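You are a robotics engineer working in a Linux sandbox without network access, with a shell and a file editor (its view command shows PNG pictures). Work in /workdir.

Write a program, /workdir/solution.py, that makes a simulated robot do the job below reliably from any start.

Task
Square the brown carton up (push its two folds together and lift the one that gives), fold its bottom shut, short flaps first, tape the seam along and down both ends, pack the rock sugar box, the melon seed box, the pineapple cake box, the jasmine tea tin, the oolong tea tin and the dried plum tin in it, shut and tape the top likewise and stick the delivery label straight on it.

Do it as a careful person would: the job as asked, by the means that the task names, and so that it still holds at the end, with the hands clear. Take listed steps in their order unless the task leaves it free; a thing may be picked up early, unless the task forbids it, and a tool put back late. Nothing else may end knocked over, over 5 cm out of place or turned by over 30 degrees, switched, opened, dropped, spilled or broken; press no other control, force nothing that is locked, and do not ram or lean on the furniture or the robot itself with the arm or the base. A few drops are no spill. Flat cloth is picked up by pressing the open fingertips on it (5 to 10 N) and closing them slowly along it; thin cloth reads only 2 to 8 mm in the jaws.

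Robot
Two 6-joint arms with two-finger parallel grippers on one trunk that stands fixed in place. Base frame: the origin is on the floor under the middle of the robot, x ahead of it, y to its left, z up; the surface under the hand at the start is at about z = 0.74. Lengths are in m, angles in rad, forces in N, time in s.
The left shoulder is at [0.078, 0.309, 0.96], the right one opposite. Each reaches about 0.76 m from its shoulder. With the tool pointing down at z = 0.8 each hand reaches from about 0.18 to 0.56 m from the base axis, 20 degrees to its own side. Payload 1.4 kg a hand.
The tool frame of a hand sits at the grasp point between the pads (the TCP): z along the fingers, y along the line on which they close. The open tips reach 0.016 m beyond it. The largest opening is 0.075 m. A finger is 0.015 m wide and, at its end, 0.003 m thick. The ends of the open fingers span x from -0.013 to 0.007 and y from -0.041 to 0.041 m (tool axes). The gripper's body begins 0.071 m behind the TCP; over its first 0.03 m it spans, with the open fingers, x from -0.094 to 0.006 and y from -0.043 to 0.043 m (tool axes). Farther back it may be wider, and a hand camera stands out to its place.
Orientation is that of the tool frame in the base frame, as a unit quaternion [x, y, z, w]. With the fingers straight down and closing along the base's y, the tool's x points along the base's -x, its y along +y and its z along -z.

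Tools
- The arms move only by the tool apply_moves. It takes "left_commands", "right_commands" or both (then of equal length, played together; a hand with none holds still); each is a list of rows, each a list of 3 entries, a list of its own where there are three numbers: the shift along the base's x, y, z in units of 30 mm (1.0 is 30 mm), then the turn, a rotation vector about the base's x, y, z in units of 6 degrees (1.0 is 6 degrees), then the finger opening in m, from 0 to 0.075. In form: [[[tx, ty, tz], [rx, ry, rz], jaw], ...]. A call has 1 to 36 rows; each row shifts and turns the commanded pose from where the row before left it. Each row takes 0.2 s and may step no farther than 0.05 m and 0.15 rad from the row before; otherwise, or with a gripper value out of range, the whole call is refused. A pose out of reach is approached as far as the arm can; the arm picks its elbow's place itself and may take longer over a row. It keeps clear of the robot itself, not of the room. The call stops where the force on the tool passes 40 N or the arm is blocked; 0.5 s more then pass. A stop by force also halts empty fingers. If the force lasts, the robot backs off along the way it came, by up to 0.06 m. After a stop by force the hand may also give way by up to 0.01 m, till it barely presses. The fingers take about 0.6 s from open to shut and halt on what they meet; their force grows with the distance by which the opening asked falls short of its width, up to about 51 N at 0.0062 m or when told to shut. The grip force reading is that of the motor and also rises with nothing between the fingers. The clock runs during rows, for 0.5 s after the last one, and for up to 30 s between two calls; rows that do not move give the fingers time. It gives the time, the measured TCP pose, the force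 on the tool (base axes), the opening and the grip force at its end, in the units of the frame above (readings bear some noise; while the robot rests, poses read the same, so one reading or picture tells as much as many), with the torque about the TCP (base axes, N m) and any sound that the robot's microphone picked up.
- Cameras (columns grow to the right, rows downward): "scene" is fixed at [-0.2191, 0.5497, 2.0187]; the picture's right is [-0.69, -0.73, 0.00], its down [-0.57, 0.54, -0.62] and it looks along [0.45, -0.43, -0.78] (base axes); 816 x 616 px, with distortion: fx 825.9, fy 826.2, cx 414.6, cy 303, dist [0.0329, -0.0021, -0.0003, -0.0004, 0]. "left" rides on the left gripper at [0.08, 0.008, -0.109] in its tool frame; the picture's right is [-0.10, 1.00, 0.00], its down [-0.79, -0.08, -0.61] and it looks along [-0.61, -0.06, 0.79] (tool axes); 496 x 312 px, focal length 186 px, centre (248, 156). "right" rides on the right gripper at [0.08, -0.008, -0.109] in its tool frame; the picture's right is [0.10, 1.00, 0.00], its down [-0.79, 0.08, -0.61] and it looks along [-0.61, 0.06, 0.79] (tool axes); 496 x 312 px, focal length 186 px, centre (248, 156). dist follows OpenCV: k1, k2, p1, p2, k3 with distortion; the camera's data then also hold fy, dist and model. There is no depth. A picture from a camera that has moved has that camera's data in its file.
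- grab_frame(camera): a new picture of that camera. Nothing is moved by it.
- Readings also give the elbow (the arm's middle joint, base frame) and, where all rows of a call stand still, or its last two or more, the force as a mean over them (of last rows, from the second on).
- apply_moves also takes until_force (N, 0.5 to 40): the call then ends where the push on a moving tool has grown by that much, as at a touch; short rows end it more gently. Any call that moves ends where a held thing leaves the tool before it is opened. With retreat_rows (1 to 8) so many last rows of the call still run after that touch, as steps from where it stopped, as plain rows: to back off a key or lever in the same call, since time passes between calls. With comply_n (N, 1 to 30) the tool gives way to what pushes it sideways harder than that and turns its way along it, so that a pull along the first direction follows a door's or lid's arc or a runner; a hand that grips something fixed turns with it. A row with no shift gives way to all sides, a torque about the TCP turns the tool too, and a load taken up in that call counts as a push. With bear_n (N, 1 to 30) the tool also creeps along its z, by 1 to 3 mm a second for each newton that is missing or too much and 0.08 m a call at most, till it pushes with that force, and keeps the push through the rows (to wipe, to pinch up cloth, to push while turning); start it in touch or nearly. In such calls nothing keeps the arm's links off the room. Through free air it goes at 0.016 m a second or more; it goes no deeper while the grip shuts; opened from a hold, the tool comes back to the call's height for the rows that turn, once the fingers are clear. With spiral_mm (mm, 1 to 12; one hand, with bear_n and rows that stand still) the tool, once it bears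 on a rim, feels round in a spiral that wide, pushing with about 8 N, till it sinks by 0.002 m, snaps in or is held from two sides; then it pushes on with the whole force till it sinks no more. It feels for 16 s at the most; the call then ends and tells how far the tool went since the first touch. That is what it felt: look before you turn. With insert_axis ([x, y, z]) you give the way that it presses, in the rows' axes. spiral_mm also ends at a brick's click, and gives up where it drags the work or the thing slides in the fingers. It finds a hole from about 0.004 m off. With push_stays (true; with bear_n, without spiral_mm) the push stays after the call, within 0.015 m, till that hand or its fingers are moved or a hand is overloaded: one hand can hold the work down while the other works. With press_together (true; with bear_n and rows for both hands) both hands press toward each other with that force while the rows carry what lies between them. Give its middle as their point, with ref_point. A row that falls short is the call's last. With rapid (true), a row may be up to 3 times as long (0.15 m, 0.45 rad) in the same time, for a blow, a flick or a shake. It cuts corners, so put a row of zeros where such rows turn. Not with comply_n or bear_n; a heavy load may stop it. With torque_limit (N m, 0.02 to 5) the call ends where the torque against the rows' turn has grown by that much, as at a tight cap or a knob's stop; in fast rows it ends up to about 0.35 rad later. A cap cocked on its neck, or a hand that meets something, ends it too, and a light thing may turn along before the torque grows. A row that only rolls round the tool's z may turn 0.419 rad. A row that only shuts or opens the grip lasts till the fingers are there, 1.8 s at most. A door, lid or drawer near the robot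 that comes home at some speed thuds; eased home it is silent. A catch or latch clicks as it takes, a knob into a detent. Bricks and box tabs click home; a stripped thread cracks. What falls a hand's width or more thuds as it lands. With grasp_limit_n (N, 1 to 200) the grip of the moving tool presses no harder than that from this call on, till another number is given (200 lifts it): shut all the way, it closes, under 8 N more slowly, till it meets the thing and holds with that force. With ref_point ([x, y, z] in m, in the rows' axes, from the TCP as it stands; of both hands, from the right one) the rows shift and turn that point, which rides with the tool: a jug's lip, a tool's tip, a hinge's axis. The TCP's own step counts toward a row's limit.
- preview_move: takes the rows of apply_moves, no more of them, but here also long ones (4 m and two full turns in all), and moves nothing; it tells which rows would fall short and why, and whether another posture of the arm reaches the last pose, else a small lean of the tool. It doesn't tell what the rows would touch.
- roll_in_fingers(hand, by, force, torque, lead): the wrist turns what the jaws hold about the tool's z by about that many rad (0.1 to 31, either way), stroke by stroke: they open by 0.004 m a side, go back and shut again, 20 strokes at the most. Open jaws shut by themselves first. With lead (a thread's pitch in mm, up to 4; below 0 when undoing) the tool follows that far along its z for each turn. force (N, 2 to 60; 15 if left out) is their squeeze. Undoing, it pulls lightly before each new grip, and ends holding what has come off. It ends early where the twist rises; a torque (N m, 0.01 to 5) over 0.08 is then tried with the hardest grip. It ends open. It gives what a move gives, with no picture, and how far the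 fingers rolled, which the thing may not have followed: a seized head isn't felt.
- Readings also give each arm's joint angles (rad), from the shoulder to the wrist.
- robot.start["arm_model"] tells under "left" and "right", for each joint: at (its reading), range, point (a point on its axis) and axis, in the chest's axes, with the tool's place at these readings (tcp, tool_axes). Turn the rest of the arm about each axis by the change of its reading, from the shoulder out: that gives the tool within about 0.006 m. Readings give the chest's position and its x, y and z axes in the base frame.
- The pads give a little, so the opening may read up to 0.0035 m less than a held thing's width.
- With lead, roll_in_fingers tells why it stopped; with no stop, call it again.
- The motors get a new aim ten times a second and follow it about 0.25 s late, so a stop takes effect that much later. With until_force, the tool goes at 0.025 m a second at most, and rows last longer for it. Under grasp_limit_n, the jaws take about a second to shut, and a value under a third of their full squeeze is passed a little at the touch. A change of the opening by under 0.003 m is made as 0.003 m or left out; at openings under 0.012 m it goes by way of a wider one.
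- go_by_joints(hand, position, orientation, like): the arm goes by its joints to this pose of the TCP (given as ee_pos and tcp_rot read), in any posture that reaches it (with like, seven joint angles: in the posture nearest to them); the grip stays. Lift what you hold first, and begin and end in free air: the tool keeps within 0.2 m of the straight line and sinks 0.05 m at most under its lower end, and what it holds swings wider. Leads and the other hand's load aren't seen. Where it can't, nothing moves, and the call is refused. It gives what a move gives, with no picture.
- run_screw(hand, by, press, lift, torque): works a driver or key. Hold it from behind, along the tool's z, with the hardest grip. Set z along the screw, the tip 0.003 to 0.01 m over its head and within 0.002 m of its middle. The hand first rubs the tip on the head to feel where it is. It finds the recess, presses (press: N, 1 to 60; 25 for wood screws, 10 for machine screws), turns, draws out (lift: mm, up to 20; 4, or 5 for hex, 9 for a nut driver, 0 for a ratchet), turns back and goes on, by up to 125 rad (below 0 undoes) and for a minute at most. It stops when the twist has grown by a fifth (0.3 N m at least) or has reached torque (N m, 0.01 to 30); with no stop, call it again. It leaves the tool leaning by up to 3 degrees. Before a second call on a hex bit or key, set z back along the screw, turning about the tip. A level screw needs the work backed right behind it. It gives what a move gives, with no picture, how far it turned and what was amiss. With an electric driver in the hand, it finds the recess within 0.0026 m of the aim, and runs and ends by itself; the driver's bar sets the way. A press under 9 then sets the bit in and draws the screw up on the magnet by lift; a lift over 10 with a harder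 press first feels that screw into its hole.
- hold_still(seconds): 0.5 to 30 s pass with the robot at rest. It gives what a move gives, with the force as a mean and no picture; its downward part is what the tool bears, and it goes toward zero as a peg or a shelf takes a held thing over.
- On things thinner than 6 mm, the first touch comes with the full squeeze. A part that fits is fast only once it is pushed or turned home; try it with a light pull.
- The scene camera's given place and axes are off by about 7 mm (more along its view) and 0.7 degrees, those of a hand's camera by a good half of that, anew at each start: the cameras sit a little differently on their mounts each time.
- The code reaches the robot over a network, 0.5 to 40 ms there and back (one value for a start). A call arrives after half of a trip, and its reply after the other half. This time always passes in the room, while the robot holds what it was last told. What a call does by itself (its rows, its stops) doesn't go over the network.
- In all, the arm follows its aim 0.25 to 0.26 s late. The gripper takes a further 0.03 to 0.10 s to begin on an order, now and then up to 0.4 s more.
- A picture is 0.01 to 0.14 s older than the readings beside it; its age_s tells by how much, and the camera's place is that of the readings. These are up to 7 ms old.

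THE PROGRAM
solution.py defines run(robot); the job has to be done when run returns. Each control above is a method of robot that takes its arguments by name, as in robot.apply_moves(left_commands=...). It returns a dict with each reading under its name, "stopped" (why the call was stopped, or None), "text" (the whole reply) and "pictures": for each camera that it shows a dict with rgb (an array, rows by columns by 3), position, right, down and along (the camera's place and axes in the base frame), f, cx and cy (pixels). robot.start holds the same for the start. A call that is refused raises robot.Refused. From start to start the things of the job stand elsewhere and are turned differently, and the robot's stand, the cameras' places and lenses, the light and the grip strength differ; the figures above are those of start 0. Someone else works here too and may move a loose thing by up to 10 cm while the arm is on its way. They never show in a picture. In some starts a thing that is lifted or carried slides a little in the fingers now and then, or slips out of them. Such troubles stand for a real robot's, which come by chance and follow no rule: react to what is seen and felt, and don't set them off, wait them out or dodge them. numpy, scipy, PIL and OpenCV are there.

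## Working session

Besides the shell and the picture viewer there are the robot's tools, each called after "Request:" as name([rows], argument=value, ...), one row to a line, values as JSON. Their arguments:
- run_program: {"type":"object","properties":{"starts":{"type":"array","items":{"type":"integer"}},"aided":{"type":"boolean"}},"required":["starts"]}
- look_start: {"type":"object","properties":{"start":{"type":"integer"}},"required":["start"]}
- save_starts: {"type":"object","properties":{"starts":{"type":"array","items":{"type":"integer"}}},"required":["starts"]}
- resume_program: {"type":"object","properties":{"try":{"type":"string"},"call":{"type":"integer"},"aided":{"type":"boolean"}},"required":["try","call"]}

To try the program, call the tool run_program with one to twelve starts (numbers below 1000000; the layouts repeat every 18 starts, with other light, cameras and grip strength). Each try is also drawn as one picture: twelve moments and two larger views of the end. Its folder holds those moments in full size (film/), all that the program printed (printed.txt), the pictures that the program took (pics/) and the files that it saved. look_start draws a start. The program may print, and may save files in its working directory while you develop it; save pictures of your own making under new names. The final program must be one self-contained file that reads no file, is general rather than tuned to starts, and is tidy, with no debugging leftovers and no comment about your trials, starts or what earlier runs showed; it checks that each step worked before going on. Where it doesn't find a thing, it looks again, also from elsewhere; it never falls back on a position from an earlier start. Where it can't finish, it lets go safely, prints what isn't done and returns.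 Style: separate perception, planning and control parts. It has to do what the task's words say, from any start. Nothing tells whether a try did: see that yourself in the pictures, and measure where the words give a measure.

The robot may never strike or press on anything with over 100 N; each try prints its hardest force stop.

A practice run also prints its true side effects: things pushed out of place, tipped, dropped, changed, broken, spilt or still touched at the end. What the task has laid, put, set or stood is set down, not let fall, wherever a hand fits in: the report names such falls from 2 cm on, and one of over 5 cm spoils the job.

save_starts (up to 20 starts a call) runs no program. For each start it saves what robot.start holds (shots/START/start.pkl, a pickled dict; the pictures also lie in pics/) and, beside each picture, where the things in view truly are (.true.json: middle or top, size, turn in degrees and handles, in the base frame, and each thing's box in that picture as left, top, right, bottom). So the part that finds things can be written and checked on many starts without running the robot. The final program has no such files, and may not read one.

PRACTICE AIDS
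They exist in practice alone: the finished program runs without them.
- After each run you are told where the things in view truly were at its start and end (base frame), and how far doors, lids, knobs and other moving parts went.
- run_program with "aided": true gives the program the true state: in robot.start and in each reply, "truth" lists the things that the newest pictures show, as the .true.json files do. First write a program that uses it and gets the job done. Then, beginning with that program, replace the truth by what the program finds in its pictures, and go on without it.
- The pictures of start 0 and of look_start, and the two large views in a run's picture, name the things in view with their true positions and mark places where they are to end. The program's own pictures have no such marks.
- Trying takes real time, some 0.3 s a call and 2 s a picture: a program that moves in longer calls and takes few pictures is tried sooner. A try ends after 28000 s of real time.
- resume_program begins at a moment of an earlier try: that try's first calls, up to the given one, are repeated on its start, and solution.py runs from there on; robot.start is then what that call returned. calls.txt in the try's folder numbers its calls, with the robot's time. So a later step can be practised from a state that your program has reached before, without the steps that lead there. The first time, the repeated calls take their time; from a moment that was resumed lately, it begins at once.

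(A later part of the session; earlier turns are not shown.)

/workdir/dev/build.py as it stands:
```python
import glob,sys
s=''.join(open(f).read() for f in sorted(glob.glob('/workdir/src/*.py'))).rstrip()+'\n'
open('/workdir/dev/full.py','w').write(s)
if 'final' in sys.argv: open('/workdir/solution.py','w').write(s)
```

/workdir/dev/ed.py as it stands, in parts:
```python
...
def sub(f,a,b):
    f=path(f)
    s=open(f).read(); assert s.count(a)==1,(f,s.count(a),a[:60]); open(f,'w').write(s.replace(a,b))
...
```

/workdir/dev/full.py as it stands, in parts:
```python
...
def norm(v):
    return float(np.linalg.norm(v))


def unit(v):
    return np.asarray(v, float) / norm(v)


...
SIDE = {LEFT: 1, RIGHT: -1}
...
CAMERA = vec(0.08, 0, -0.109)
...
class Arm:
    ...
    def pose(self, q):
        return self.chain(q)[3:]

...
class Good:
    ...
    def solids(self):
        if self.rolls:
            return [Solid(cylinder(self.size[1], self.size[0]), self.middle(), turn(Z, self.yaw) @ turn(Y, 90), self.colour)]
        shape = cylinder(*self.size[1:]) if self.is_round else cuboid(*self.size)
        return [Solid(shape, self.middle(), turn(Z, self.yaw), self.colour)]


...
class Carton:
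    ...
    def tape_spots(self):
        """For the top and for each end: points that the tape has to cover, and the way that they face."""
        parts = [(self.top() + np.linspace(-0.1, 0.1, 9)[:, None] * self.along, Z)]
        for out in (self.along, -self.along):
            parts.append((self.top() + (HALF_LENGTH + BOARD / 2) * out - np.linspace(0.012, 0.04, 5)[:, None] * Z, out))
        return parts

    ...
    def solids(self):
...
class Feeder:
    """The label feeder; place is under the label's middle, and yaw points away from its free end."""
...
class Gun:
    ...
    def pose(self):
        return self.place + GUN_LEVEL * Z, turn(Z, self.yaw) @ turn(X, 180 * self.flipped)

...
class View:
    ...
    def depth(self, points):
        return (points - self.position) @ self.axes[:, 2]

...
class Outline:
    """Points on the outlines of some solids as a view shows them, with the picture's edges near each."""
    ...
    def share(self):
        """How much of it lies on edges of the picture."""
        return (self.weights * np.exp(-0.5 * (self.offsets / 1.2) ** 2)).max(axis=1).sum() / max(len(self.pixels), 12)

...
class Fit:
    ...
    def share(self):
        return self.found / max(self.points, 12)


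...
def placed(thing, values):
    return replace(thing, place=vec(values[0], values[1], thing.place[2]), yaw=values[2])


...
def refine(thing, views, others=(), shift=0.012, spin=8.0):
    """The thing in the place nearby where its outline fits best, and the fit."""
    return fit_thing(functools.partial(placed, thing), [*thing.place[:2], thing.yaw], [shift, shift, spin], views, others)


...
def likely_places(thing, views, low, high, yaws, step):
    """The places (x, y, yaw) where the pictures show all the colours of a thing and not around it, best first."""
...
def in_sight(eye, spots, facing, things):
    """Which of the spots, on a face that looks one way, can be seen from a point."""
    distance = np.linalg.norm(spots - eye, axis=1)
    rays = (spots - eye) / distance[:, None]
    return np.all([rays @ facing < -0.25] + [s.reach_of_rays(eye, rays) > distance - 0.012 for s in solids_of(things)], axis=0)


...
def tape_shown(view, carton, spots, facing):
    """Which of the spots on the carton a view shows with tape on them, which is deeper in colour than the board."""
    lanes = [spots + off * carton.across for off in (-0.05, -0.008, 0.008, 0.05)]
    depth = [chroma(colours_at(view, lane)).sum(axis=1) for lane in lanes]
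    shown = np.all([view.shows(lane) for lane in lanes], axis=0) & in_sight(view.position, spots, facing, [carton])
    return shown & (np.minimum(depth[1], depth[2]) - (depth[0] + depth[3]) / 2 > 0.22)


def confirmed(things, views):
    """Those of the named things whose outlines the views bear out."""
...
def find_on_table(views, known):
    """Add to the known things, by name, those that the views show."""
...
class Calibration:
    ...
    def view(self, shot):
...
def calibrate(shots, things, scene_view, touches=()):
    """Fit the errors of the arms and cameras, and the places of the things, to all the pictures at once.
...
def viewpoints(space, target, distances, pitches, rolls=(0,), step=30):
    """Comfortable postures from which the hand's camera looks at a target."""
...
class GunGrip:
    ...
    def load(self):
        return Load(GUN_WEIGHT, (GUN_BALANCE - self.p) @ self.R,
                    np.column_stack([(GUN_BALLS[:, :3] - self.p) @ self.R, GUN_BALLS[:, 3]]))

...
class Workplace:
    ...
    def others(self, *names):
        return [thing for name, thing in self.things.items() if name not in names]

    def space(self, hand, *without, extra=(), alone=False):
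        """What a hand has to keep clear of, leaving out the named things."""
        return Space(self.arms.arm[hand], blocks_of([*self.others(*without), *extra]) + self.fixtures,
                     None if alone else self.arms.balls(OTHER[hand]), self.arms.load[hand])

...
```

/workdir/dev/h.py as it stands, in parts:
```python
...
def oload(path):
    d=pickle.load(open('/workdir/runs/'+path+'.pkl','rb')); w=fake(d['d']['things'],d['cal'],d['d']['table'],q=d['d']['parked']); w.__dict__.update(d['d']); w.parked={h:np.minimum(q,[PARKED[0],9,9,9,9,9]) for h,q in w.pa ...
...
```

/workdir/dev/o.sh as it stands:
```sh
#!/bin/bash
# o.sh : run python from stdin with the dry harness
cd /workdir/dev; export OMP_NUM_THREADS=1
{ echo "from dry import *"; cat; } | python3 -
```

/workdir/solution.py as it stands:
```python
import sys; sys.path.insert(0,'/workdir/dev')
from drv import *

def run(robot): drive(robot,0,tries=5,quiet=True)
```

```bash
cd /workdir && sed -n 1,162p src/d_wfind.py; python3 -c "
import cv2,numpy as np
a=cv2.imread('runs/127_start99/pics/000_scene.png');b=cv2.imread('runs/127_start97/pics/'+sorted(f for f in __import__('os').listdir('runs/127_start97/pics') if f.endswith('scene.png'))[-1])
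cv2.imwrite('v/a.png',np.hstack([a[60:560,60:760],cv2.resize(b[170:370,300:580],(700,500),interpolation=cv2.INTER_CUBIC)]))"
```

```text
# ======================================================================================
# Perception: finding things
# ======================================================================================

SCENE = 'scene'
SURE = 0.45         # share of an outline that has to lie on edges of the pictures


def placed(thing, values):
    return replace(thing, place=vec(values[0], values[1], thing.place[2]), yaw=values[2])


def hiding(things):
    return [replace(solid, colour=None) for solid in solids_of(things)]


def fit_thing(make, guess, spread, views, others):
    """The thing, made from values that begin with its place, whose outline fits best; and the fit.

    Each view is allowed a small error of its own, in height and in its line of sight.
    """
    cover, thing, size = hiding(others), make(guess), len(guess)

    def scene(values):
        solids = make(values).solids() + cover
        return [(replace(view, position=view.position + error[0] * Z, centre=view.centre + error[1:]), solids)
                for view, error in zip(views, values[size:].reshape(-1, 3))]

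    views = [view for view in views if any(view.shows(solid.block().corners()).any() for solid in thing.solids())]
    reach = max([view.focal[0] * 2 * spread[0] / norm(thing.place - view.position) for view in views] + [7])
    fit = fit_outlines(scene, [*guess] + [0, 0, 0] * len(views), [*spread] + [0.0025, 0.6, 0.6] * len(views),
                       (int(min(reach, 24)), 5, 3) if views else ())
    return make(fit.values), fit


def refine(thing, views, others=(), shift=0.012, spin=8.0):
    """The thing in the place nearby where its outline fits best, and the fit."""
    return fit_thing(functools.partial(placed, thing), [*thing.place[:2], thing.yaw], [shift, shift, spin], views, others)


def colour_spots(thing):
    """By colour: points spread over the solids of a thing and points on the table around it, about its place."""
    solids, spots = [s for s in placed(thing, NONE).solids() if s.colour and s.block().half[:2].max() > 0.02], {}
    for solid in solids:
        half = solid.shape.corners.max(axis=0) * (0.75 if solid.block().is_round else 0.92)
        steps = [np.linspace(-h, h, min(6, max(2, round(h / 0.012)))) if h > 0.006 else [h] for h in half]
        steps[2] = steps[2][-1:] if solid.axes[2, 2] > 0.9 else steps[2]
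        spots.setdefault(solid.colour, []).extend(solid.middle + solid.axes @ p for p in itertools.product(*steps))
    corners = np.vstack([solid.block().corners() for solid in solids])
    around = [at_height(corners[(corners @ heading(a)).argmax()] + 0.025 * heading(a), TABLE) for a in range(15, 360, 30)]
    return {colour: (np.array(points[::1 + len(points) // 40]), np.array(around)) for colour, points in spots.items()}


def likely_places(thing, views, low, high, yaws, step):
    """The places (x, y, yaw) where the pictures show all the colours of a thing and not around it, best first."""
    grid = np.array(list(itertools.product(np.arange(low[0], high[0], step), np.arange(low[1], high[1], step), [0])))

    def mean_at(view, shown, spots):
        points = (grid[:, None] + spots).reshape(-1, 3)
        column, row = np.clip(view.project(points) + 1.5, 0, vec(*shown.shape[::-1]) - 1).astype(int).T
        return shown[row, column].reshape(len(grid), -1).mean(axis=1)

    by_colour = []
    for colour, (spots, around) in colour_spots(thing).items():
        by_colour.append(np.zeros((len(yaws), len(grid))))
        for view in views:
            own = likeness(view.rgb, colour)
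            inside, outside = np.pad((own - 0.3) * (view.hidden == 0), 1), np.pad(own * (view.hidden == 0), 1)
            for i, R in enumerate(turn(Z, yaw) for yaw in yaws):
                by_colour[-1][i] += mean_at(view, inside, spots @ R.T) - 0.7 * mean_at(view, outside, around @ R.T)
    scores = np.mean(by_colour, axis=0) + np.min(by_colour, axis=0)
    while scores.max() > 0.05:
        i, k = np.unravel_index(scores.argmax(), scores.shape)
        yield vec(grid[k, 0], grid[k, 1], yaws[i])
        scores[:, np.linalg.norm(grid - grid[k], axis=1) < 0.045] = 0


def search(thing, views, low, high, yaws, others=(), step=0.012):
    """Look for a thing anywhere between two corners; None if it isn't seen."""
    thing = replace(thing, place=TABLE * Z)
    spins = (-45, 0, 45, 90) if isinstance(thing, Good) and not thing.is_round else (0,)
    found = []
    for values in itertools.islice(likely_places(thing, views, low, high, yaws, step), 3):
        found += [refine(placed(thing, values + spin * Z), views, others, 0.012, 12) for spin in spins]
    found = [(candidate, fit) for candidate, fit in found if fit.share > SURE and not any(
        block.distance(candidate.place + 0.015 * Z) < 0.005 for block in blocks_of(others))]
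    return max(found, key=lambda pair: pair[1].found * pair[1].share)[0] if found else None


def is_sure(fit):
    return fit.share > SURE and fit.found > 14 and fit.spread[:2].max() < 0.002


def find_again(thing, views, others, shift=0.01, spin=5.0):
    """The thing near its last place or, if it has been moved, a little way off; None if it isn't seen well."""
    turns = (0, 90) if isinstance(thing, Good) and not thing.is_round else (0,)     # a box is nearly square
    found, fit = max((refine(replace(thing, yaw=thing.yaw + by), views, others, shift, spin) for by in turns),
                     key=lambda pair: pair[1].share)
    if fit.share < 0.65:
        yaws = thing.yaw + (np.zeros(1) if isinstance(thing, Good) else np.arange(-48, 49, 8))
        moved = search(thing, views, thing.place - 0.15, thing.place + 0.15, yaws, others)
        if moved is not None:
            found, fit = max((found, fit), refine(moved, views, others, 0.01, 5), key=lambda pair: pair[1].share)
    return found if is_sure(fit) else None


def find_fallen(thing, views, others):
    """The thing anywhere on the table, whichever way up; None if it isn't seen."""
    yaws = np.zeros(1) if isinstance(thing, Good) else np.arange(-180, 180, 12)
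    found = filter(None, (search(lying, views, (0.15, -0.85), (0.9, 0.5), yaws, others, 0.015) for lying in thing.ways_up()))
    found, fit = max((refine(candidate, views, others, 0.01, 5) for candidate in found), default=(None, None),
                     key=lambda pair: pair[1].found * pair[1].share ** 2)
    return found if found and is_sure(fit) else None


def refine_carton(carton, views, others):
    """Like refine, but the carton's shear and the angles of its folded flaps are fitted as well."""
    if isinstance(carton, FlatCarton):
        return refine(carton, views, others)

    def make(values):
        return replace(placed(carton, values), shear=values[3], flaps=dict(zip(carton.flaps, np.minimum(values[4:8], 96))))

    rigid = carton.taped or max(carton.flaps.values()) > 30
    return fit_thing(make, [*carton.place[:2], carton.yaw, carton.shear, *carton.flaps.values()],
                     [0.012, 0.012, 5, 1 if rigid else 7] + [
                         0.1 if carton.is_shut() else 8 if 5 < angle < 88 else 2 for angle in carton.flaps.values()],
                     views, others)


def find_carton(guesses, views, others):
    """The carton in the likeliest of several shapes, near their places or a little way off; None if it isn't seen."""
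    def worth(pair):
        """In doubt, a flap counts as less folded."""
        return pair[1].found * pair[1].share * (1 - 0.0006 * sum(getattr(pair[0], 'flaps', UNFOLDED).values()))

    found, fit = max((refine_carton(guess, views, others) for guess in guesses), key=worth)
    if fit.share < SURE + 0.05:
        moved = [refine_carton(placed(guess, values), views, others) for guess in guesses
                 for values in itertools.islice(likely_places(guess, views, guess.place - 0.16, guess.place + 0.16,
                                                              guess.yaw + np.arange(-48, 49, 8), 0.016), 1)]
        found, fit = max([(found, fit)] + moved, key=worth)
    found, fit = refine_carton(found.flattened() if found.shear < 8 else found, views, others)
    if isinstance(found, Carton):       # so slight a lean can't be told from none
        found = found.with_flaps(**{side: 0.0 for side, angle in found.flaps.items() if abs(angle) < 6})
    return found if fit.share > SURE and fit.spread[:2].max() < 0.002 else None


def find_label(carton, views):
    """The label on the carton's top; None if it isn't seen there."""
    label, fit = max((refine(label_on(carton, half), views, [carton], 0.015, 6) for half in (-1, 1)),
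                     key=lambda pair: pair[1].found * pair[1].share)
    return label if fit.share > SURE and fit.found > 14 else None


def in_sight(eye, spots, facing, things):
    """Which of the spots, on a face that looks one way, can be seen from a point."""
    distance = np.linalg.norm(spots - eye, axis=1)
    rays = (spots - eye) / distance[:, None]
    return np.all([rays @ facing < -0.25] + [s.reach_of_rays(eye, rays) > distance - 0.012 for s in solids_of(things)], axis=0)
```

View /workdir/v/a.png

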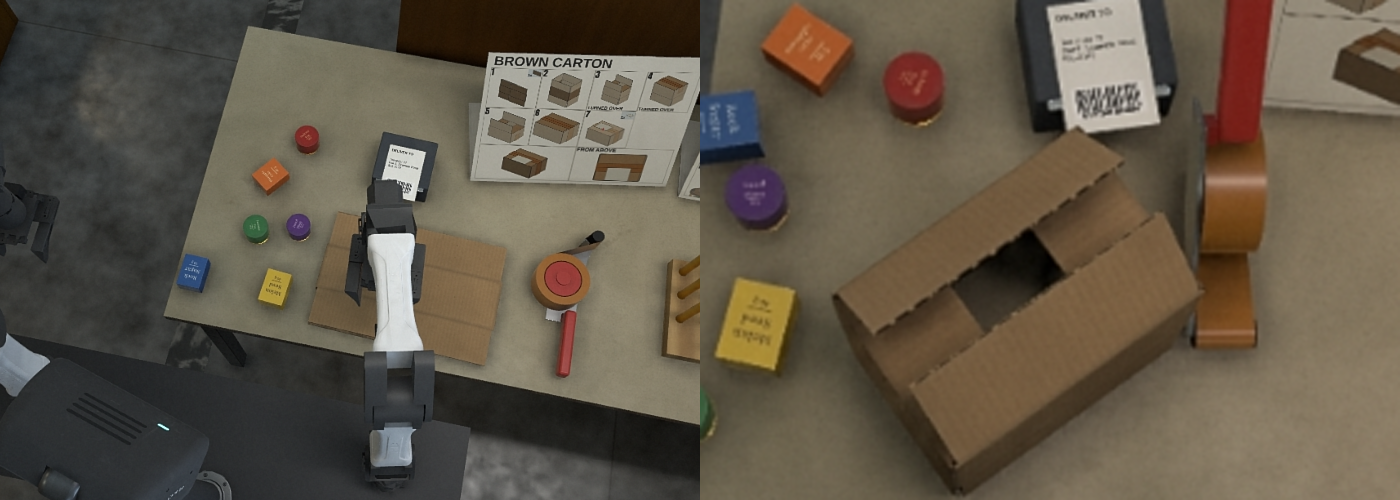

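```bash
cd /workdir && sed -n 1,92p src/c_things.py; grep -n "class Feeder" -A75 src/c_things.py
```

```text
# ======================================================================================
# Models: the things
# ======================================================================================

class Prism:
    """A convex prism about the origin, from its outline (anticlockwise) and its height along z."""

    def __init__(self, outline, height):
        n = len(outline)
        self.corners = np.array([[*p, z] for z in (-height / 2, height / 2) for p in outline])
        along = np.roll(outline, -1, axis=0) - np.asarray(outline)
        self.normals = np.array([unit(vec(d[1], -d[0], 0)) for d in along] + [-Z, Z])
        self.offsets = (self.corners @ self.normals.T).max(axis=0)
        # each edge: its two corners and its two faces
        self.edges = np.array([edge for i in range(n) for edge in (
            (i, (i + 1) % n, i, n), (n + i, n + (i + 1) % n, i, n + 1), (i, n + i, i, (i - 1) % n))])


@functools.cache
def cuboid(x, y, z):
    return Prism([(-x / 2, -y / 2), (x / 2, -y / 2), (x / 2, y / 2), (-x / 2, y / 2)], z)


@functools.cache
def cylinder(diameter, height):
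    return Prism([0.503 * diameter * heading(a)[:2] for a in range(0, 360, 15)], height)


@dataclass
class Solid:
    """A prism in its place. One without a colour is not looked for, it only hides others."""
    shape: Prism
    middle: np.ndarray
    axes: np.ndarray
    colour: str = None

    def block(self):
        return Block(self.middle, self.shape.corners.max(axis=0), self.axes, len(self.shape.corners) > 8)

    def moved(self, R, p):
        return replace(self, middle=p + R @ self.middle, axes=R @ self.axes)

    def reach_of_rays(self, origin, directions):
        """How far each ray goes before it enters; infinite where it misses."""
        normals = self.shape.normals @ self.axes.T
        rate = directions @ normals.T
        crossing = (self.shape.offsets - normals @ (origin - self.middle)) / np.where(rate == 0, 1e-12, rate)
        enter = np.where(rate < 0, crossing, -np.inf).max(axis=1)
        leave = np.where(rate >= 0, crossing, np.inf).min(axis=1)
        return np.where((enter < leave) & (enter > 0), enter, np.inf)


def solids_of(things):
    return [solid for thing in things for solid in thing.solids()]


def blocks_of(things):
    return [solid.block() for solid in solids_of(things)]


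@dataclass
class Good:
    """One of the goods: place is under its middle, and its first size lies along yaw."""
    name: str
    colour: str
    size: tuple
    is_round: bool
    place: np.ndarray = None
    yaw: float = 0.0
    rolls: bool = False     # a tin on its side, which is handled like a box

    def middle(self):
        return self.place + self.size[2] / 2 * Z

    def ways_up(self):
        if self.is_round or self.rolls:
            height, diameter, _ = sorted(self.size)
            return [replace(self, size=(diameter, diameter, height), is_round=True, rolls=False),
                    replace(self, size=(height, diameter, diameter), is_round=False, rolls=True)]
        a, b, c = sorted(self.size)
        return [replace(self, size=size) for size in ((b, c, a), (a, c, b), (a, b, c))]

    def top_spots(self, share=0.7):
        """Points spread over the middle of its top."""
        spots = np.array(list(itertools.product(*[np.linspace(-share / 2, share / 2, 5)] * 2, [1]))) * self.size
        return self.place + spots @ turn(Z, self.yaw).T

    def solids(self):
        if self.rolls:
            return [Solid(cylinder(self.size[1], self.size[0]), self.middle(), turn(Z, self.yaw) @ turn(Y, 90), self.colour)]
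        shape = cylinder(*self.size[1:]) if self.is_round else cuboid(*self.size)
        return [Solid(shape, self.middle(), turn(Z, self.yaw), self.colour)]
238:class Feeder:
239-    """The label feeder; place is under the label's middle, and yaw points away from its free end."""
240-    place: np.ndarray
241-    yaw: float
242-    loaded: bool = True
243-
244-    def label(self):
245-        return Good('label', 'white', LABEL_SIZE, False, at_height(self.place, LABEL_LEVEL), self.yaw)
246-
247-    def ways_up(self):
248-        return [self]
249-
250-    def free_end(self):
251-        return at_height(self.place, LABEL_LEVEL) - LABEL_SIZE[0] / 2 * heading(self.yaw)
252-
253-    def solids(self):
254-        R = turn(Z, self.yaw)
255-        body = Solid(cuboid(0.108, 0.119, 0.074), self.place + R @ vec(0.03, 0, 0.037), R, 'dark')
256-        return [body] + self.label().solids() * self.loaded
257-
258-
259-GUN_LEVEL = 0.029                           # half its thickness
260-GUN_ROLL, GUN_ROLLER = vec(0.0375, 0.0085, 0), vec(0.1425, -0.0515, 0)
261-GUN_HANDLE = vec(-0.087, -0.0185, 0)
262-
263-
264-@dataclass
265-class Gun:
266-    """The tape gun, lying on its side with its head toward yaw; flipped, it has its roll under its plate."""
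267-    place: np.ndarray
268-    yaw: float
269-    flipped: bool = False
270-
271-    def pose(self):
272-        return self.place + GUN_LEVEL * Z, turn(Z, self.yaw) @ turn(X, 180 * self.flipped)
273-
274-    def handle(self, along):
275-        p, R = self.pose()
276-        return p + R @ vec(along, GUN_HANDLE[1], 0)
277-
278-    def ways_up(self):
279-        return [replace(self, flipped=flipped) for flipped in (False, True)]
280-
281-    def solids(self):
282-        p, R = self.pose()
283-        parts = [(cylinder(0.108, 0.05), GUN_ROLL, 'brown'), (cylinder(0.076, 0.002), GUN_ROLL + 0.025 * Z, 'red'),
284-                 (cuboid(0.128, 0.022, 0.031), GUN_HANDLE, 'red'), (cylinder(0.022, 0.052), GUN_ROLLER, 'dark'),
285-                 (cuboid(0.06, 0.04, 0.058), vec(0.11, -0.03, 0), None)]
286-        return [Solid(shape, p + R @ middle, R, colour) for shape, middle, colour in parts]
287-
288-
```

```bash
cd /workdir && cat dev/drv.py | head -120; ls runs/127_start99
```

```text
"""drive the job's steps with checkpoints"""
from h import *
from cal import errs
def tstate(w):
    t=w.arms.robot.T; c=t.get('brown carton')
    if not c: return ''
    g=lambda n:t.get('brown carton '+n,{}).get('now',-1)
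    return f"{np.round(np.array(c['centre'])*1e3).astype(int)} y{c['yaw']:.0f} t{c['tilt']} sh{g('left wall'):.0f} "+' '.join(e[0].upper()+''.join(f" {g(s+' '+e+' flap'):.0f}" for s in('left','right','front','back')) for e in('bottom','top'))
def belief(c):
    return f"{np.round(c.wall(NEAR)[0]*1e3).astype(int) if isinstance(c,Carton) else np.round((c.place-0.075*heading(c.yaw))*1e3).astype(int)} y{c.yaw:.0f} sh{c.shear:.0f} "+(' '.join(f'{v:.0f}' for v in c.flaps.values()) if isinstance(c,Carton) else '')
def instrument(w,verbose):
    perform,inspect=w.perform,w.inspect
    def p(legs,name='carton'):
        at=[0,legs[0]]
        def each():
            for i,leg in enumerate(legs):
                at[:]=i,leg; yield leg
                if verbose and leg.speed and (verbose>1 or leg.after or leg.sound or leg.feels): print('  ',i,tstate(w),*[f"{h[0]} e{((w.arms.pose(h)[0]-c[-1].p)*1e3).round().astype(int)} F{w.arms.force(h).round().astype(int)}" for h,c in leg.chains.items()])
        try: perform(each(),name)
        except Trouble: i,leg=at; print('   at leg',i,'of',len(legs),tstate(w),*[((w.arms.pose(h)[0]-c[-1].p)*1e3).round() for h,c in leg.chains.items()],*[w.arms.width(h) for h in leg.chains]); raise
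    def ins(*a,**k):
        c=inspect(*a,**k)
        if verbose: print('   saw',belief(c),'| true',tstate(w))
        return c
    w.perform,w.inspect=p,ins
    call=w.arms._call
    def cl(method,**k):
        r=call(method,**k)
        if 'out of reach' in r['text']: print('   short:',[l[:300] for l in r['text'].split('\n') if 'out of reach' in l])
        return r
    w.arms._call=cl
    cal=full.calibrate
    def c(shots,things,sv,touches=()):
        r=cal(shots,things,sv,touches); print('   agreed',*r[2].values(),f"scene share {Outline(r[0].view(shots[0]),solids_of(r[1].values()),3).share():.2f}")
        if touches:
            f=lambda arm:np.round([1e3*(lowest_of_tips(*arm[h].pose(q))-TABLE) for h,q in touches],1)
            print('   touches',''.join(h[0] for h,q in touches),f(w.arms.arm),'->',f(r[0].arm),'\n   before',errs(things,w.arms.robot.T))
            pickle.dump(([replace(s,view=replace(s.view,rgb=s.view.rgb.astype(np.float16))) for s in shots],things,touches,w.arms.robot.T),open('cal.pkl','wb'))
        return r
    full.calibrate=c
def save(w,name):
    keep={k:w.__dict__.pop(k) for k in ('perform','inspect','recover')}
    import io,contextlib
    cl=w.arms.__dict__.pop('_call')
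    with contextlib.redirect_stdout(io.StringIO()): wsave(w,name)
    w.arms._call=cl
    w.__dict__.update(keep)
ALL='survey square_up stand_up fold_short_flaps tape turn_over pack fold_short_flaps tape put_gun_home stick_label let_go'.split()
def where(e): return ' < '.join(f'{f.name}:{f.lineno}' for f in traceback.extract_tb(e.__traceback__)[:0:-1] if 'full' in f.filename and f.name not in ('attempt','_play','follow','_call'))
def drive(robot,steps,start=None,verbose=1,tries=1,quiet=False):
    """steps: a list, or the index in ALL to go on from. Checkpoints are named by index then."""
    import contextlib
    if start and '{s}' in start: start=start.format(s=__import__('os').getcwd().split('start')[-1])
    w=wload(robot,start) if start else Job(Rec(robot)); watch(w); instrument(w,verbose)
    todo=[(str(i),s) for i,s in enumerate(ALL)][steps:] if isinstance(steps,int) else [((s if isinstance(s,str) else s.__name__).replace(' ','_'),s) for s in steps]
    log=open('log.txt','w',buffering=1) if quiet else sys.stdout; end='DONE'; again=[]
    recover=w.recover
    def rec():
        again.append(w.arms.robot.n); print('   recover at call',w.arms.robot.n,tstate(w)); recover()
    w.recover=rec
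    with contextlib.redirect_stdout(log):
      try:
        for name,step in todo:
            t0=time.process_time()
            if isinstance(step,str): n,*a=step.split(); w.attempt(getattr(w,n),*a,tries=tries)
            else: step(w,w.arms)
            save(w,name)
            print(name,step if isinstance(step,str) else '','call',w.arms.robot.n,f'cpu {time.process_time()-t0:.0f}',errs(w.things,w.arms.robot.T) if step=='survey' else tstate(w))
      except Trouble as e: end=f'TROUBLE in {name} {e} | {where(e)} call {w.arms.robot.n}'; save(w,'trouble')
      except Exception: end=''.join(traceback.format_exc().splitlines(True)[-4:])[-500:]+f' call {w.arms.robot.n}'; save(w,'trouble')
      finally: dump(w)
      if quiet: print(end)
    print(end,'recovered at',again)
0.pkl
1.pkl
10.pkl
11.pkl
2.pkl
3.pkl
4.pkl
5.pkl
6.pkl
7.pkl
8.pkl
9.pkl
cal.pkl
calls.txt
film
film.png
log.txt
pics
printed.txt
solution.py
views.pkl
```

```bash
cd /workdir && grep -E "agreed|Trying" runs/127_start99/log.txt | head -20; ls runs/127_start99/pics | head -8; dev/o.sh <<'E'
import pickle
shots,things,touches,T=pickle.load(open('/workdir/runs/127_start99/cal.pkl','rb'))
shots=[replace(s,view=replace(s.view,rgb=s.view.rgb.astype(np.float32))) for s in shots]
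print(things['feeder'])
v=[shots[0].view]
known=find_on_table(v,{})
print({k:(t.place[:2].round(3),round(t.yaw)) for k,t in known.items()})
f=Feeder(TABLE*Z,0)
for vals in itertools.islice(likely_places(f,v,(0.4,-0.45),(0.9,0.3),np.arange(-60,61,12),0.014),4):
    g,fit=refine(placed(f,vals),v,[],0.012,12); print(vals.round(3),g.place.round(3),round(g.yaw),fit.share,fit.found)
cal,kn,agreed=calibrate(shots,known,v[0])
vs=[cal.view(s) for s in shots]
print('conf',list(confirmed(kn,vs)), kn.get('feeder'))
for vals in itertools.islice(likely_places(f,vs,(0.4,-0.45),(0.9,0.3),np.arange(-60,61,12),0.014),4):
    g,fit=refine(placed(f,vals),vs,[],0.012,12); print(vals.round(3),g.place.round(3),round(g.yaw),fit.share,fit.found)
for s,v_ in zip(shots,vs):
    o=Outline(v_,things['feeder'].solids(),3); print(s.camera if hasattr(s,'camera') else '',len(o.pixels),round(o.share(),2),end=' | ')
E
```

```text
   agreed 10 11 1 scene share 0.80
   agreed 10 11 1 scene share 0.82
Trying again: not to be seen: feeder.
   agreed 10 11 1 scene share 0.80
   agreed 10 11 1 scene share 0.81
Trying again: not to be seen: feeder.
   agreed 10 11 1 scene share 0.83
   agreed 10 11 1 scene share 0.83
Trying again: not to be seen: feeder.
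   agreed 10 11 1 scene share 0.83
   agreed 10 11 1 scene share 0.84
Trying again: not to be seen: feeder.
   agreed 10 10 1 scene share 0.83
   agreed 10 10 1 scene share 0.85
   agreed 10 10 1 scene share 0.85
000_left.json
000_left.png
000_right.json
000_right.png
000_scene.json
000_scene.png
003_scene.json
003_scene.png
Feeder(place=array([ 0.647, -0.22 ,  0.74 ]), yaw=np.float64(-2.29550781170451), loaded=True)
{'carton': (array([ 0.421, -0.275]), -92), 'gun': (array([ 0.445, -0.584]), 0), 'feeder': (array([ 0.639, -0.218]), -3), 'rock sugar box': (array([0.356, 0.166]), 88), 'melon seed box': (array([ 0.358, -0.005]), 85), 'pineapple cake box': (array([0.595, 0.059]), -40), 'jasmine tea tin': (array([0.476, 0.062]), 0), 'oolong tea tin': (array([0.701, 0.002]), 1), 'dried plum tin': (array([ 0.499, -0.024]), 1)}
[ 0.652 -0.226 48.   ] [ 0.645 -0.225  0.74 ] 52 0.20625709853121316 15.6755394883722
[  0.624  -0.184 -24.   ] [ 0.639 -0.218  0.74 ] -3 0.9031923037928294 65.93303817687655
conf ['carton', 'gun', 'feeder', 'rock sugar box', 'melon seed box', 'jasmine tea tin', 'oolong tea tin', 'dried plum tin'] Feeder(place=array([ 0.646, -0.22 ,  0.74 ]), yaw=np.float64(-2.3180343261381786), loaded=True)
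[ 0.624 -0.198 60.   ] [ 0.653 -0.223  0.74 ] 60 0.2509723533140713 156.85772082129455
scene 74 0.91 | left 17 0.79 | left 49 0.68 | left 45 0.65 | left 50 0.77 | left 49 0.79 | left 36 0.7 | left 27 0.55 | left 11 0.78 | left 16 0.69 | left 41 0.63 | right 0 0.0 | right 0 0.0 | right 0 0.0 | right 35 0.44 | right 53 0.7 | right 11 0.29 | right 14 0.94 | right 0 0.0 | right 59 0.87 | right 0 0.0 | right 23 0.73 | 
```

```bash
cd /workdir && sed -n 1,60p src/d_vision.py; grep -n "class Outline" -A62 src/d_vision.py
```

```text
# ======================================================================================
# Perception: pictures
# ======================================================================================

# Colours as (log red / green, log green / blue), from pale to deep, once the table has its own colour.
COLOURS = {'table': [(0.07, 0.19)], 'white': [(0.0, 0.02)], 'brown': [(0.23, 0.35), (0.38, 0.62), (0.44, 0.85)],
           'blue': [(-0.16, -0.21), (-0.7, -0.57)], 'yellow': [(0.14, 0.65), (0.26, 1.7)],
           'orange': [(0.44, 0.4), (0.64, 0.72), (0.76, 1.4)], 'green': [(-0.2, 0.22), (-0.62, 0.5)],
           'red': [(0.58, 0.1), (1.15, 0.14)], 'purple': [(0.17, -0.28), (0.45, -0.72)]}
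EDGE_BIAS = 0.5     # pixels by which the brighter side of an edge seems to spread


def chroma(rgb):
    logs = np.log(np.maximum(rgb, 0) + 0.015)
    return np.stack([logs[..., 0] - logs[..., 1], logs[..., 1] - logs[..., 2]], axis=-1)


@functools.cache
def colour_chart(colour):
    """For chromas from -2 to 2 in steps of 0.01: how surely each is the named colour."""
    grid = np.stack(np.mgrid[-200:201, -200:201], axis=-1) / 100
    distance = {}
    for name, line in COLOURS.items():
        shades = [shade for a, b in zip(line, line[1:]) for shade in np.linspace(a, b, 12)] or line
        distance[name] = np.min([np.linalg.norm(grid - shade, axis=-1) for shade in shades], axis=0)
    mine = distance.pop(colour)
    return np.clip(0.5 + (np.min(list(distance.values()), axis=0) - mine) / 0.12, 0, 1)


def likeness(rgb, colour):
    """How surely (0 to 1) each pixel has the named colour; the table has a brightness of about 0.5."""
    c, light = chroma(rgb), rgb.max(axis=-1)
    if colour == 'dark':
        return np.clip((0.36 - light) / 0.1, 0, 1) * np.clip(3.5 - 10 * np.linalg.norm(c + vec(0.03, 0.1), axis=-1), 0, 1)
    index = np.clip(100 * c + 200.5, 0, 400).astype(int)
    darkest = {'white': 0.6, 'table': 0.2}.get(colour, 0.06)
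    return colour_chart(colour)[index[..., 0], index[..., 1]] * np.clip(0.5 + 4 * (light / darkest - 1), 0, 1)


@dataclass
class View:
    """A colour-balanced picture with its camera; hidden marks the pixels that the robot may cover."""
    rgb: np.ndarray
    position: np.ndarray
    axes: np.ndarray
    focal: np.ndarray
    centre: np.ndarray
    lens: np.ndarray
    hidden: np.ndarray = None

    @classmethod
    def of(cls, picture):
        return cls(picture['rgb'].astype(np.float32) / 255, vec(*picture['position']),
                   np.column_stack([picture['right'], picture['down'], picture['along']]),
                   vec(picture['f'], picture.get('fy', picture['f'])), vec(picture['cx'], picture['cy']) - 0.5,
                   vec(*picture.get('dist', [0] * 5)), np.zeros(picture['rgb'].shape[:2], np.uint8))

    def depth(self, points):
        return (points - self.position) @ self.axes[:, 2]

145:class Outline:
146-    """Points on the outlines of some solids as a view shows them, with the picture's edges near each."""
147-
148-    def __init__(self, view, solids, reach):
149-        owner, local, tangent = self._points(view, solids)
150-        self.owner, self.local = owner, local
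151-        points = self.points(solids)
152-        rays = points - view.position
153-        distance = np.linalg.norm(rays, axis=1)
154-        keep = view.shows(points) & (points[:, 2] > TABLE - 0.004)
155-        for i, solid in enumerate(solids):
156-            keep &= (owner == i) | (solid.reach_of_rays(view.position, rays / distance[:, None]) > distance - 0.004)
157-        self.owner, self.local, points, tangent = owner[keep], local[keep], points[keep], tangent[keep]
158-        self.pixels = view.project(points)
159-        self.offsets, self.weights, self.normals = np.zeros((0, 4)), np.zeros((0, 4)), np.zeros((0, 2))
160-        if len(points):
161-            along = view.project(points + 1e-4 * tangent) - self.pixels
162-            self.normals = np.column_stack([along[:, 1], -along[:, 0]]) / np.linalg.norm(along, axis=1, keepdims=True)
163-            middles = np.array([solid.middle for solid in solids])[self.owner]
164-            inward = view.project(points + 1e-3 * (middles - points)) - self.pixels
165-            self.normals *= -np.sign((inward * self.normals).sum(axis=1, keepdims=True))
166-            self._find_edges(view, solids, reach)
167-
168-    @staticmethod
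169-    def _points(view, solids):
170-        owner, local, tangent = [0], [NONE + 99], [X]
171-        for i, solid in enumerate(solids):
172-            shape, eye = solid.shape, (view.position - solid.middle) @ solid.axes
173-            facing = shape.normals @ eye > shape.offsets
174-            rim = shape.edges[facing[shape.edges[:, 2]] != facing[shape.edges[:, 3]]] if solid.colour else []
175-            for a, b, _, _ in rim:
176-                a, b = shape.corners[a], shape.corners[b]
177-                count = int(view.focal[0] * norm(np.cross(a - eye, b - eye)) / norm((a + b) / 2 - eye) ** 2 / 5 + 0.7)
178-                count = min(count, 40) if norm(b - a) > 1.2 * BOARD else 0
179-                owner += [i] * count
180-                local += [a + (b - a) * (k + 0.5) / count for k in range(count)]
181-                tangent += [solid.axes @ (b - a) / norm(b - a)] * count
182-        return np.array(owner), np.array(local), np.array(tangent)
183-
184-    def points(self, solids):
185-        axes = np.array([solid.axes for solid in solids])[self.owner]
186-        return np.array([solid.middle for solid in solids])[self.owner] + np.einsum('nij,nj->ni', axes, self.local)
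187-
188-    def _behind(self, view, solids):
189-        """For each point: whether its own colour lies beyond it, and whether that is the same flat face."""
190-        rays = view.rays(self.pixels + 3 * self.normals)
191-        reaches = np.array([solid.reach_of_rays(view.position, rays) for solid in solids])
192-        beyond, hit = reaches.argmin(axis=0), np.isfinite(reaches.min(axis=0))
193-        colours = np.array([str(solid.colour) for solid in solids])
194-        faces, middles = np.array([s.axes[:, 2] for s in solids]), np.array([s.middle for s in solids])
195-        alike = hit & (colours[beyond] == colours[self.owner])
196-        level = (np.abs((faces[beyond] * faces[self.owner]).sum(axis=1)) > 0.95) & (
197-            np.abs(((middles[beyond] - middles[self.owner]) * faces[self.owner]).sum(axis=1)) < 0.008)
198-        return colours[self.owner], alike, alike & level
199-
200-    def _find_edges(self, view, solids, reach):
201-        """Keep, for each point, the four likeliest edges along its normal."""
202-        colours, inner, flush = self._behind(view, solids)
203-        steps = np.arange(-reach - 4, reach + 5)
204-        line = self.pixels[:, None] + steps[:, None] * self.normals[:, None]
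205-        side = self.normals[:, None, ::-1] * vec(1.3, -1.3)
206-        rgb = sum(view.sample(line + k * side) for k in (-1, 0, 1)) / 3
207-        own = np.zeros(rgb.shape[:2])
```

```bash
cd /workdir && cat src/f5_goods.py; grep -n "def by_joints" -A28 src/g_control.py
```

```text
# ======================================================================================
# Planning: the goods
# ======================================================================================

FLOOR = TABLE + 2 * BOARD + 0.001           # of the taped carton
GOOD_WEIGHT = 0.6
PADS = vec(-0.003, 0, 0.006)                # where the fingers hold a good, in the tool frame


@dataclass
class Slot:
    """A place in the carton, the pitch at which a hand fits there, and the earlier slot that it stands on.

    The kinds tell, best first, whether tins (True) or boxes (False) are to go there; room is for their height.
    """
    along: float
    side: int
    pitch: float
    kinds: tuple
    room: float
    below: int = None


# The left end stays empty, so that its flap can be bent in far enough to stay down.
SLOTS = [*(Slot(0.072, side, 42, ({True}, {False}), 0.053) for side in (1, -1)),
         *(Slot(0.01, side, 83, ({False}, {True}), 0.09) for side in (1, -1)),
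         *(Slot(0.072, side, 42, ({True, False},), 0.053, below) for below, side in enumerate((1, -1)))]


@dataclass
class Carry:
    """How one hand takes a good, sets it down and leaves it, and how the good then stands."""
    hand: str
    good: Good
    taking: list
    setting: list
    leaving: list
    result: Good
    packs: bool = False


def width_across(good, grasp):
    return good.size[int(abs(grasp.R[:, 1] @ heading(good.yaw)) < 0.7)]


def grasps(good, pitches, spins=(90, 270)):
    """Ways to take a good by its upper half, each a waypoint above it and one at it.

    At a low pitch the hand's camera comes near the table, and the fingers don't get as deep.
    """
    for spin, pitch in itertools.product(range(0, 360, 15) if good.is_round else spins, pitches):
        R = aim(good.yaw + spin, pitch)
        depth = min(0.011, good.size[2] + (R @ (CAMERA - PADS))[2] - 0.014)
        grasp = Waypoint(good.place + (good.size[2] - depth) * Z - R @ PADS, R)
        grasp.jaw = min(OPEN, width_across(good, grasp) + 0.02 + 0.01 * bool(spin % 90 and not good.is_round))
        if depth > 0.004:
            yield [grasp.shifted(0.06 * Z), grasp]


def held(good, grasp):
    """A good as the load of the hand that has taken it."""
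    solid = good.solids()[0].moved(grasp.R.T, -grasp.R.T @ grasp.p)
    corners = solid.middle + solid.shape.corners[::1 + 2 * good.is_round] @ solid.axes.T
    return Load(GOOD_WEIGHT, solid.middle, np.vstack([np.column_stack([corners, 0 * corners[:, 0]]), [*solid.middle, 0.02]]))


def lowered(load, R, point, level):
    """The waypoint with the pads over a point and the load's lowest corner at a level."""
    return Waypoint(at_height(point - R @ PADS, level - (load.balls[:-1, :3] @ R[2]).min()), R)


def into_carton(hand, good, taking, carton, slot, level, flip):
    """The hand is almost as wide as the carton: it goes in along the middle, then leans to one side."""
    load, jaw = held(good, taking[-1]), width_across(good, taking[-1]) + 0.006
    R = aim(carton.yaw + flip, slot.pitch)
    leaning = R @ turn(X, -15 * slot.side * cos(flip))
    down = [lowered(load, R, carton.point(slot.along), carton.top()[2] + FLAP + 0.025),
            lowered(load, R, carton.point(slot.along), level + 0.055),
            lowered(load, leaning, carton.point(slot.along, 0.028 * slot.side), level + 0.046),
            lowered(load, leaning, carton.point(slot.along, 0.032 * slot.side), level)]
    out = [down[3], down[3].shifted(0.03 * Z - 0.008 * slot.side * carton.across), down[1], down[0]]
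    result = replace(good, place=at_height(carton.point(slot.along, 0.038 * slot.side), level), yaw=carton.yaw + 90)
    return Carry(hand, good, taking, down, [replace(w, jaw=jaw) for w in out], result, True)


def entering(carton, slot, level):
    """Ways for a hand to get in and out of a slot, with a tin as a sample."""
    sample = replace(GOODS[3], place=carton.place)
    for hand, flip in itertools.product((RIGHT, LEFT), (0, 180) if slot.pitch > 80 else (0,)):
        carry = into_carton(hand, sample, next(grasps(sample, [slot.pitch])), carton, slot, level, flip)
        yield [reach(hand, waypoint) for waypoint in carry.leaving]


def onto_table(hand, good, taking, result):
    down = [replace(riding(w, good, result), jaw=0) for w in taking]
    return Carry(hand, good, taking, down, [replace(w, jaw=taking[0].jaw) for w in down[::-1]], result)


def is_handy(space, good, pitch):
    return any(merit(space, taking[::-1], True) > 0.4 for taking in grasps(good, [pitch]))


def carrying(spaces, good, spots, suits):
    """A way to carry a good to the first of the spots where it then stands as suits; None if there is none."""
    if good.is_round:
        good = replace(good, yaw=azimuth(min((good.place - arm_base(hand) for hand in SIDE), key=norm)))
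    spins = [side + skew for skew in (0, 14, -14) for side in (90, 270, 0, 180)]
    takings = [(min(0.4, merit(spaces[hand], taking[::-1], True)) - taking[1].jaw, hand, taking) for hand in SIDE
               for taking in grasps(good, (85, 100, 70, 115, 58, 130, 48, 42, 37, 33, 30, 27), spins)]
    least = max(-0.03, max(option[0] for option in takings) - 0.15)
    takings = sorted((option for option in takings if option[0] > least), key=lambda option: -option[0])[:30]
    for spot in spots if takings else ():
        results = [replace(good, place=spot, yaw=yaw) for yaw in range(0, 360, 30)]
        for result in results * suits(results[0]) if good.is_round else filter(suits, results):
            for rating, hand, taking in takings:
                carry = onto_table(hand, good, taking, result)
                if merit(spaces[hand], carry.leaving, True) > rating:
                    return carry
    return None


class PackingPlanner:
    """Finds the next move toward filling a slot. space(hand, *without) tells what is in a hand's way."""

    def __init__(self, space, carton, slot, level):
        self.space, self.carton, self.slot, self.level = space, carton, slot, level
        self.entries = []
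        for legs in entering(carton, slot, level):
            hand, way = next(iter(legs[0].chains)), [w for leg in legs for (w,) in leg.chains.values()]
            if merit(space(hand, *NAMES[3:]), way, True) > 0:
                self.entries.append((hand, 180 * int(way[-1].R[:, 1] @ carton.across < 0)))

    def direct(self, good):
        """The best way to put a good straight into the slot, and its score; None if there is none."""
        top, best = 0.1, None
        for hand, flip in self.entries:
            space = self.space(hand, good.name)
            for tilt in (0, 7, -7, -13):
                for taking in grasps(good, [self.slot.pitch + tilt]) if top < 0.5 - abs(tilt) / 80 else ():
                    score = min(0.5, merit(space, taking[::-1], True)) - abs(tilt) / 80
                    if score > top:
                        top, best = score, into_carton(hand, good, taking, self.carton, self.slot, self.level, flip)
        return best, top

    def by_way_of(self, good, spots):
        """A way to set a good down on one of the spots, from where it can go straight into the slot."""
        spaces = {hand: self.space(hand, good.name) for hand in SIDE}
        return carrying(spaces, good, spots,
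                        lambda result: any(is_handy(spaces[hand], result, self.slot.pitch) for hand, _ in self.entries))


def off_the_work(place):
    """How far a good at a place is outside the part of the table where the carton is worked on."""
    return place[1] - np.interp(place[0], (0.3, 0.37, 0.47, 0.56, 0.62), (0.1, 0.055, 0.055, -0.01, -0.15))


def clearing(spaces, good, spots):
    """A way to set a good down out of the way, and if possible where the right hand can take it for packing."""
    spots = [spot for spot in spots if off_the_work(spot) > 0.025 and spot[1] > 0.03]
    pitch = SLOTS[0 if good.is_round else 2].pitch
    return (carrying(spaces, good, spots, lambda result: is_handy(spaces[RIGHT], result, pitch))
            or carrying(spaces, good, spots, lambda result: True))

144:    def by_joints(self, hand, postures, jaw, speed):
145-        """Move through joint postures, evenly in the joints between them."""
146-        path, last = [], self.command[hand]
147-        for a, b in zip(postures, postures[1:]):
148-            t = 0.0
149-            while t < 1:
150-                step = 1 - t
151-                while True:
152-                    command = self._command_for(hand, Waypoint(*self.arm[hand].pose(a + (b - a) * (t + step)), jaw))
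153-                    if max(self._rows_needed(last, command, speed), np.abs(b - a).max() * step / 0.17) <= 1 or step < 1e-3:
154-                        break
155-                    step *= 0.8
156-                path.append(command)
157-                last, t = command, t + step + 1e-9
158-        self._play({hand: path})
159-
160-    def settle(self, goals, level=False):
161-        """Take out what friction leaves of the hands' errors; hands that slide a thing keep their pressure on it."""
162-        for _ in range(3 + level):
163-            shifts = {hand: goal.p - self.pose(hand)[0] for hand, goal in goals.items()}
164-            spins = {hand: to_rotvec(goal.R @ self.pose(hand)[1].T) for hand, goal in goals.items()}
165-            if level:
166-                spread = unit(goals[LEFT].p - goals[RIGHT].p) if len(goals) == 2 else NONE
167-                squeeze = sum(SIDE[hand] * shifts[hand] for hand in goals) @ spread / 2 * spread
168-                shifts = {hand: at_height(shifts[hand] - SIDE[hand] * squeeze, 0) for hand in goals}
169-                spins = {hand: spins[hand] * Z * (len(goals) == 1) for hand in goals}
170-            shift, spin = (max(map(norm, errors.values())) for errors in (shifts, spins))
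171-            if shift < 0.002 + 0.001 * level and spin < 0.02 or shift > 0.03 or spin > 0.13:
172-                return
```

```bash
cd /workdir && for f in $(grep -l "held thing left" runs/*/log.txt); do r=${f#runs/}; r=${r%/log.txt}; grep -B1 "held thing left" $f | grep -E "at leg" | sed -E 's/ \[[^]]*\] y-?[0-9]+ t[0-9]+ sh[0-9]+ B( -?[0-9]+){4} T( -?[0-9]+){4}//' | tr '\n' ';' | sed "s/^/$r: /"; grep -o "row [0-9]*" <(grep "held thing left" $f) | tr '\n' ' '; grep -E "^[0-9]+ [a-z_]+ call|held thing left" $f | grep -B1 -m1 "held thing" | head -1 | cut -d' ' -f1-2; done; ls runs | grep -E "^(096|1[0-2][0-9])_" | sed 's/.*start//' | sort -un | wc -l
```

```text
row 3 3 fold_short_flaps
row 7 3 fold_short_flaps
row 2 3 fold_short_flaps
087_start36:    at leg 0 of 3 [6. 8. 3.] 0.0291;row 8 5 turn_over
096_start38:    at leg 0 of 15 [-0.  4. 24.] 0.0;row 29 3 fold_short_flaps
096_start42:    at leg 0 of 15 [ -71. -292. -201.] 0.0;row 7 3 fold_short_flaps
110_start53:    at leg 1 of 11 [ 6. -0. 26.] 0.0;row 6 3 fold_short_flaps
114_start61:    at leg 0 of 3 [11.  2. 44.] 0.0;row 4 7 fold_short_flaps
118_start42:    at leg 0 of 17 [ -24. -219. -122.] 0.0;row 12 3 fold_short_flaps
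118_start53:    at leg 0 of 3 [ 0. -0.  0.] 0.0339;row 7 row 1 0 survey
118_start67:    at leg 0 of 1 [3. 1. 5.] 0.0207;row 7 5 turn_over
120_start74:    at leg 0 of 5 [  0. 105.  15.] 0.033;row 15 5 turn_over
122_start80:    at leg 0 of 5 [  2. 130.   8.] 0.0394;row 10 5 turn_over
122_start82:    at leg 0 of 3 [ 35. -26. 176.] 0.0;row 34 3 fold_short_flaps
122_start85:    at leg 0 of 17 [-107. -255. -231.] 0.0;   at leg 0 of 3 [13. -2. 24.] 0.0;row 5 row 3 3 fold_short_flaps
127_start100:    at leg 0 of 18 [-200. -189. -220.] 0.0;row 5 3 fold_short_flaps
127_start85:    at leg 0 of 5 [-36. 421.  62.] 0.0218;row 7 5 turn_over
127_start92:    at leg 0 of 18 [ -60. -272. -137.] 0.0;row 11 7 fold_short_flaps
127_start97:    at leg 0 of 18 [  28. -123.  -76.] 0.0;row 35 3 fold_short_flaps
63
```

```bash
cd /workdir/dev && cat ed.py && python3 - <<'E'
from ed import *
sub('d_wfind','''    return shown & (np.minimum(depth[1], depth[2]) - (depth[0] + depth[3]) / 2 > 0.22)''',
'''    least = np.interp(unit(view.position - spots[0]) @ facing, (0.4, 0.7), (0.09, 0.22))     # at a slant, it is paler
    return shown & (np.minimum(depth[1], depth[2]) - (depth[0] + depth[3]) / 2 > least)''')
sub('d_wfind','''    spins = (-45, 0, 45, 90) if isinstance(thing, Good) and not thing.is_round else (0,)
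''','''    squarish = isinstance(thing, Feeder) or isinstance(thing, Good) and not thing.is_round     # its colour tells no yaw
    spins = (-45, 0, 45, 90) if squarish else (0,)
''')
E
python3 build.py; cd ..; dev/o.sh <<'E'
import time
for ck in ('127_start100/trouble','127_start93/8','127_start91/4'):
    w=oload(ck)
    c=w.carton
    for spots,facing in c.tape_spots()[1:]:
        target=spots.mean(0)
        for ds in ((0.26,0.33,0.4),(0.14,0.2,0.26,0.33)):
            t=time.time(); o=[]
            for hand in SIDE:
                sp=w.space(hand)
                for q in viewpoints(sp,target,ds,(35,55,75,95,110),(-45,0,45)):
                    p,R=sp.arm.pose(q); eye=p+R@CAMERA
                    if in_sight(eye,spots,facing,w.others()).all(): o.append((round(unit(eye-target)@facing,2),round(norm(eye-target),2),hand[0]))
            print(ck,ds,len(o),[tuple(map(str,x)) for x in sorted(o)[::-1][:3]],round(time.time()-t,1))
E
```

```text
def path(f): return f if '/' in f else '/workdir/src/'+f+('' if f.endswith('.py') else '.py')
def sub(f,a,b):
    f=path(f)
    s=open(f).read(); assert s.count(a)==1,(f,s.count(a),a[:60]); open(f,'w').write(s.replace(a,b))
def cut(f,a,z,b):
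    """replace from the start of a up to the start of z (end of file if z is None)"""
    f=path(f)
    s=open(f).read(); assert s.count(a)==1,(f,s.count(a),a[:60]); i=s.index(a); j=len(s) if z is None else s.index(z,i+1); open(f,'w').write(s[:i]+b+s[j:])
127_start100/trouble (0.26, 0.33, 0.4) 2 [('0.41', '0.26', 'r'), ('0.35', '0.26', 'r')] 0.2
127_start100/trouble (0.14, 0.2, 0.26, 0.33) 4 [('0.42', '0.2', 'r'), ('0.41', '0.26', 'r'), ('0.35', '0.26', 'r')] 0.2
127_start100/trouble (0.26, 0.33, 0.4) 67 [('0.96', '0.33', 'l'), ('0.93', '0.4', 'l'), ('0.93', '0.33', 'l')] 0.2
127_start100/trouble (0.14, 0.2, 0.26, 0.33) 88 [('0.96', '0.33', 'l'), ('0.96', '0.2', 'l'), ('0.93', '0.33', 'l')] 0.3
127_start93/8 (0.26, 0.33, 0.4) 5 [('0.48', '0.33', 'r'), ('0.48', '0.26', 'r'), ('0.45', '0.26', 'r')] 0.2
127_start93/8 (0.14, 0.2, 0.26, 0.33) 8 [('0.48', '0.33', 'r'), ('0.48', '0.26', 'r'), ('0.45', '0.26', 'r')] 0.2
127_start93/8 (0.26, 0.33, 0.4) 92 [('0.92', '0.4', 'l'), ('0.92', '0.33', 'l'), ('0.92', '0.26', 'l')] 0.3
127_start93/8 (0.14, 0.2, 0.26, 0.33) 116 [('0.96', '0.2', 'l'), ('0.92', '0.33', 'l'), ('0.92', '0.26', 'l')] 0.4
127_start91/4 (0.26, 0.33, 0.4) 2 [('0.41', '0.26', 'r'), ('0.35', '0.26', 'r')] 0.2
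127_start91/4 (0.14, 0.2, 0.26, 0.33) 4 [('0.42', '0.2', 'r'), ('0.41', '0.26', 'r'), ('0.35', '0.26', 'r')] 0.2
127_start91/4 (0.26, 0.33, 0.4) 72 [('0.96', '0.33', 'l'), ('0.96', '0.26', 'l'), ('0.93', '0.4', 'l')] 0.2
127_start91/4 (0.14, 0.2, 0.26, 0.33) 95 [('0.96', '0.33', 'l'), ('0.96', '0.26', 'l'), ('0.96', '0.2', 'l')] 0.3
```

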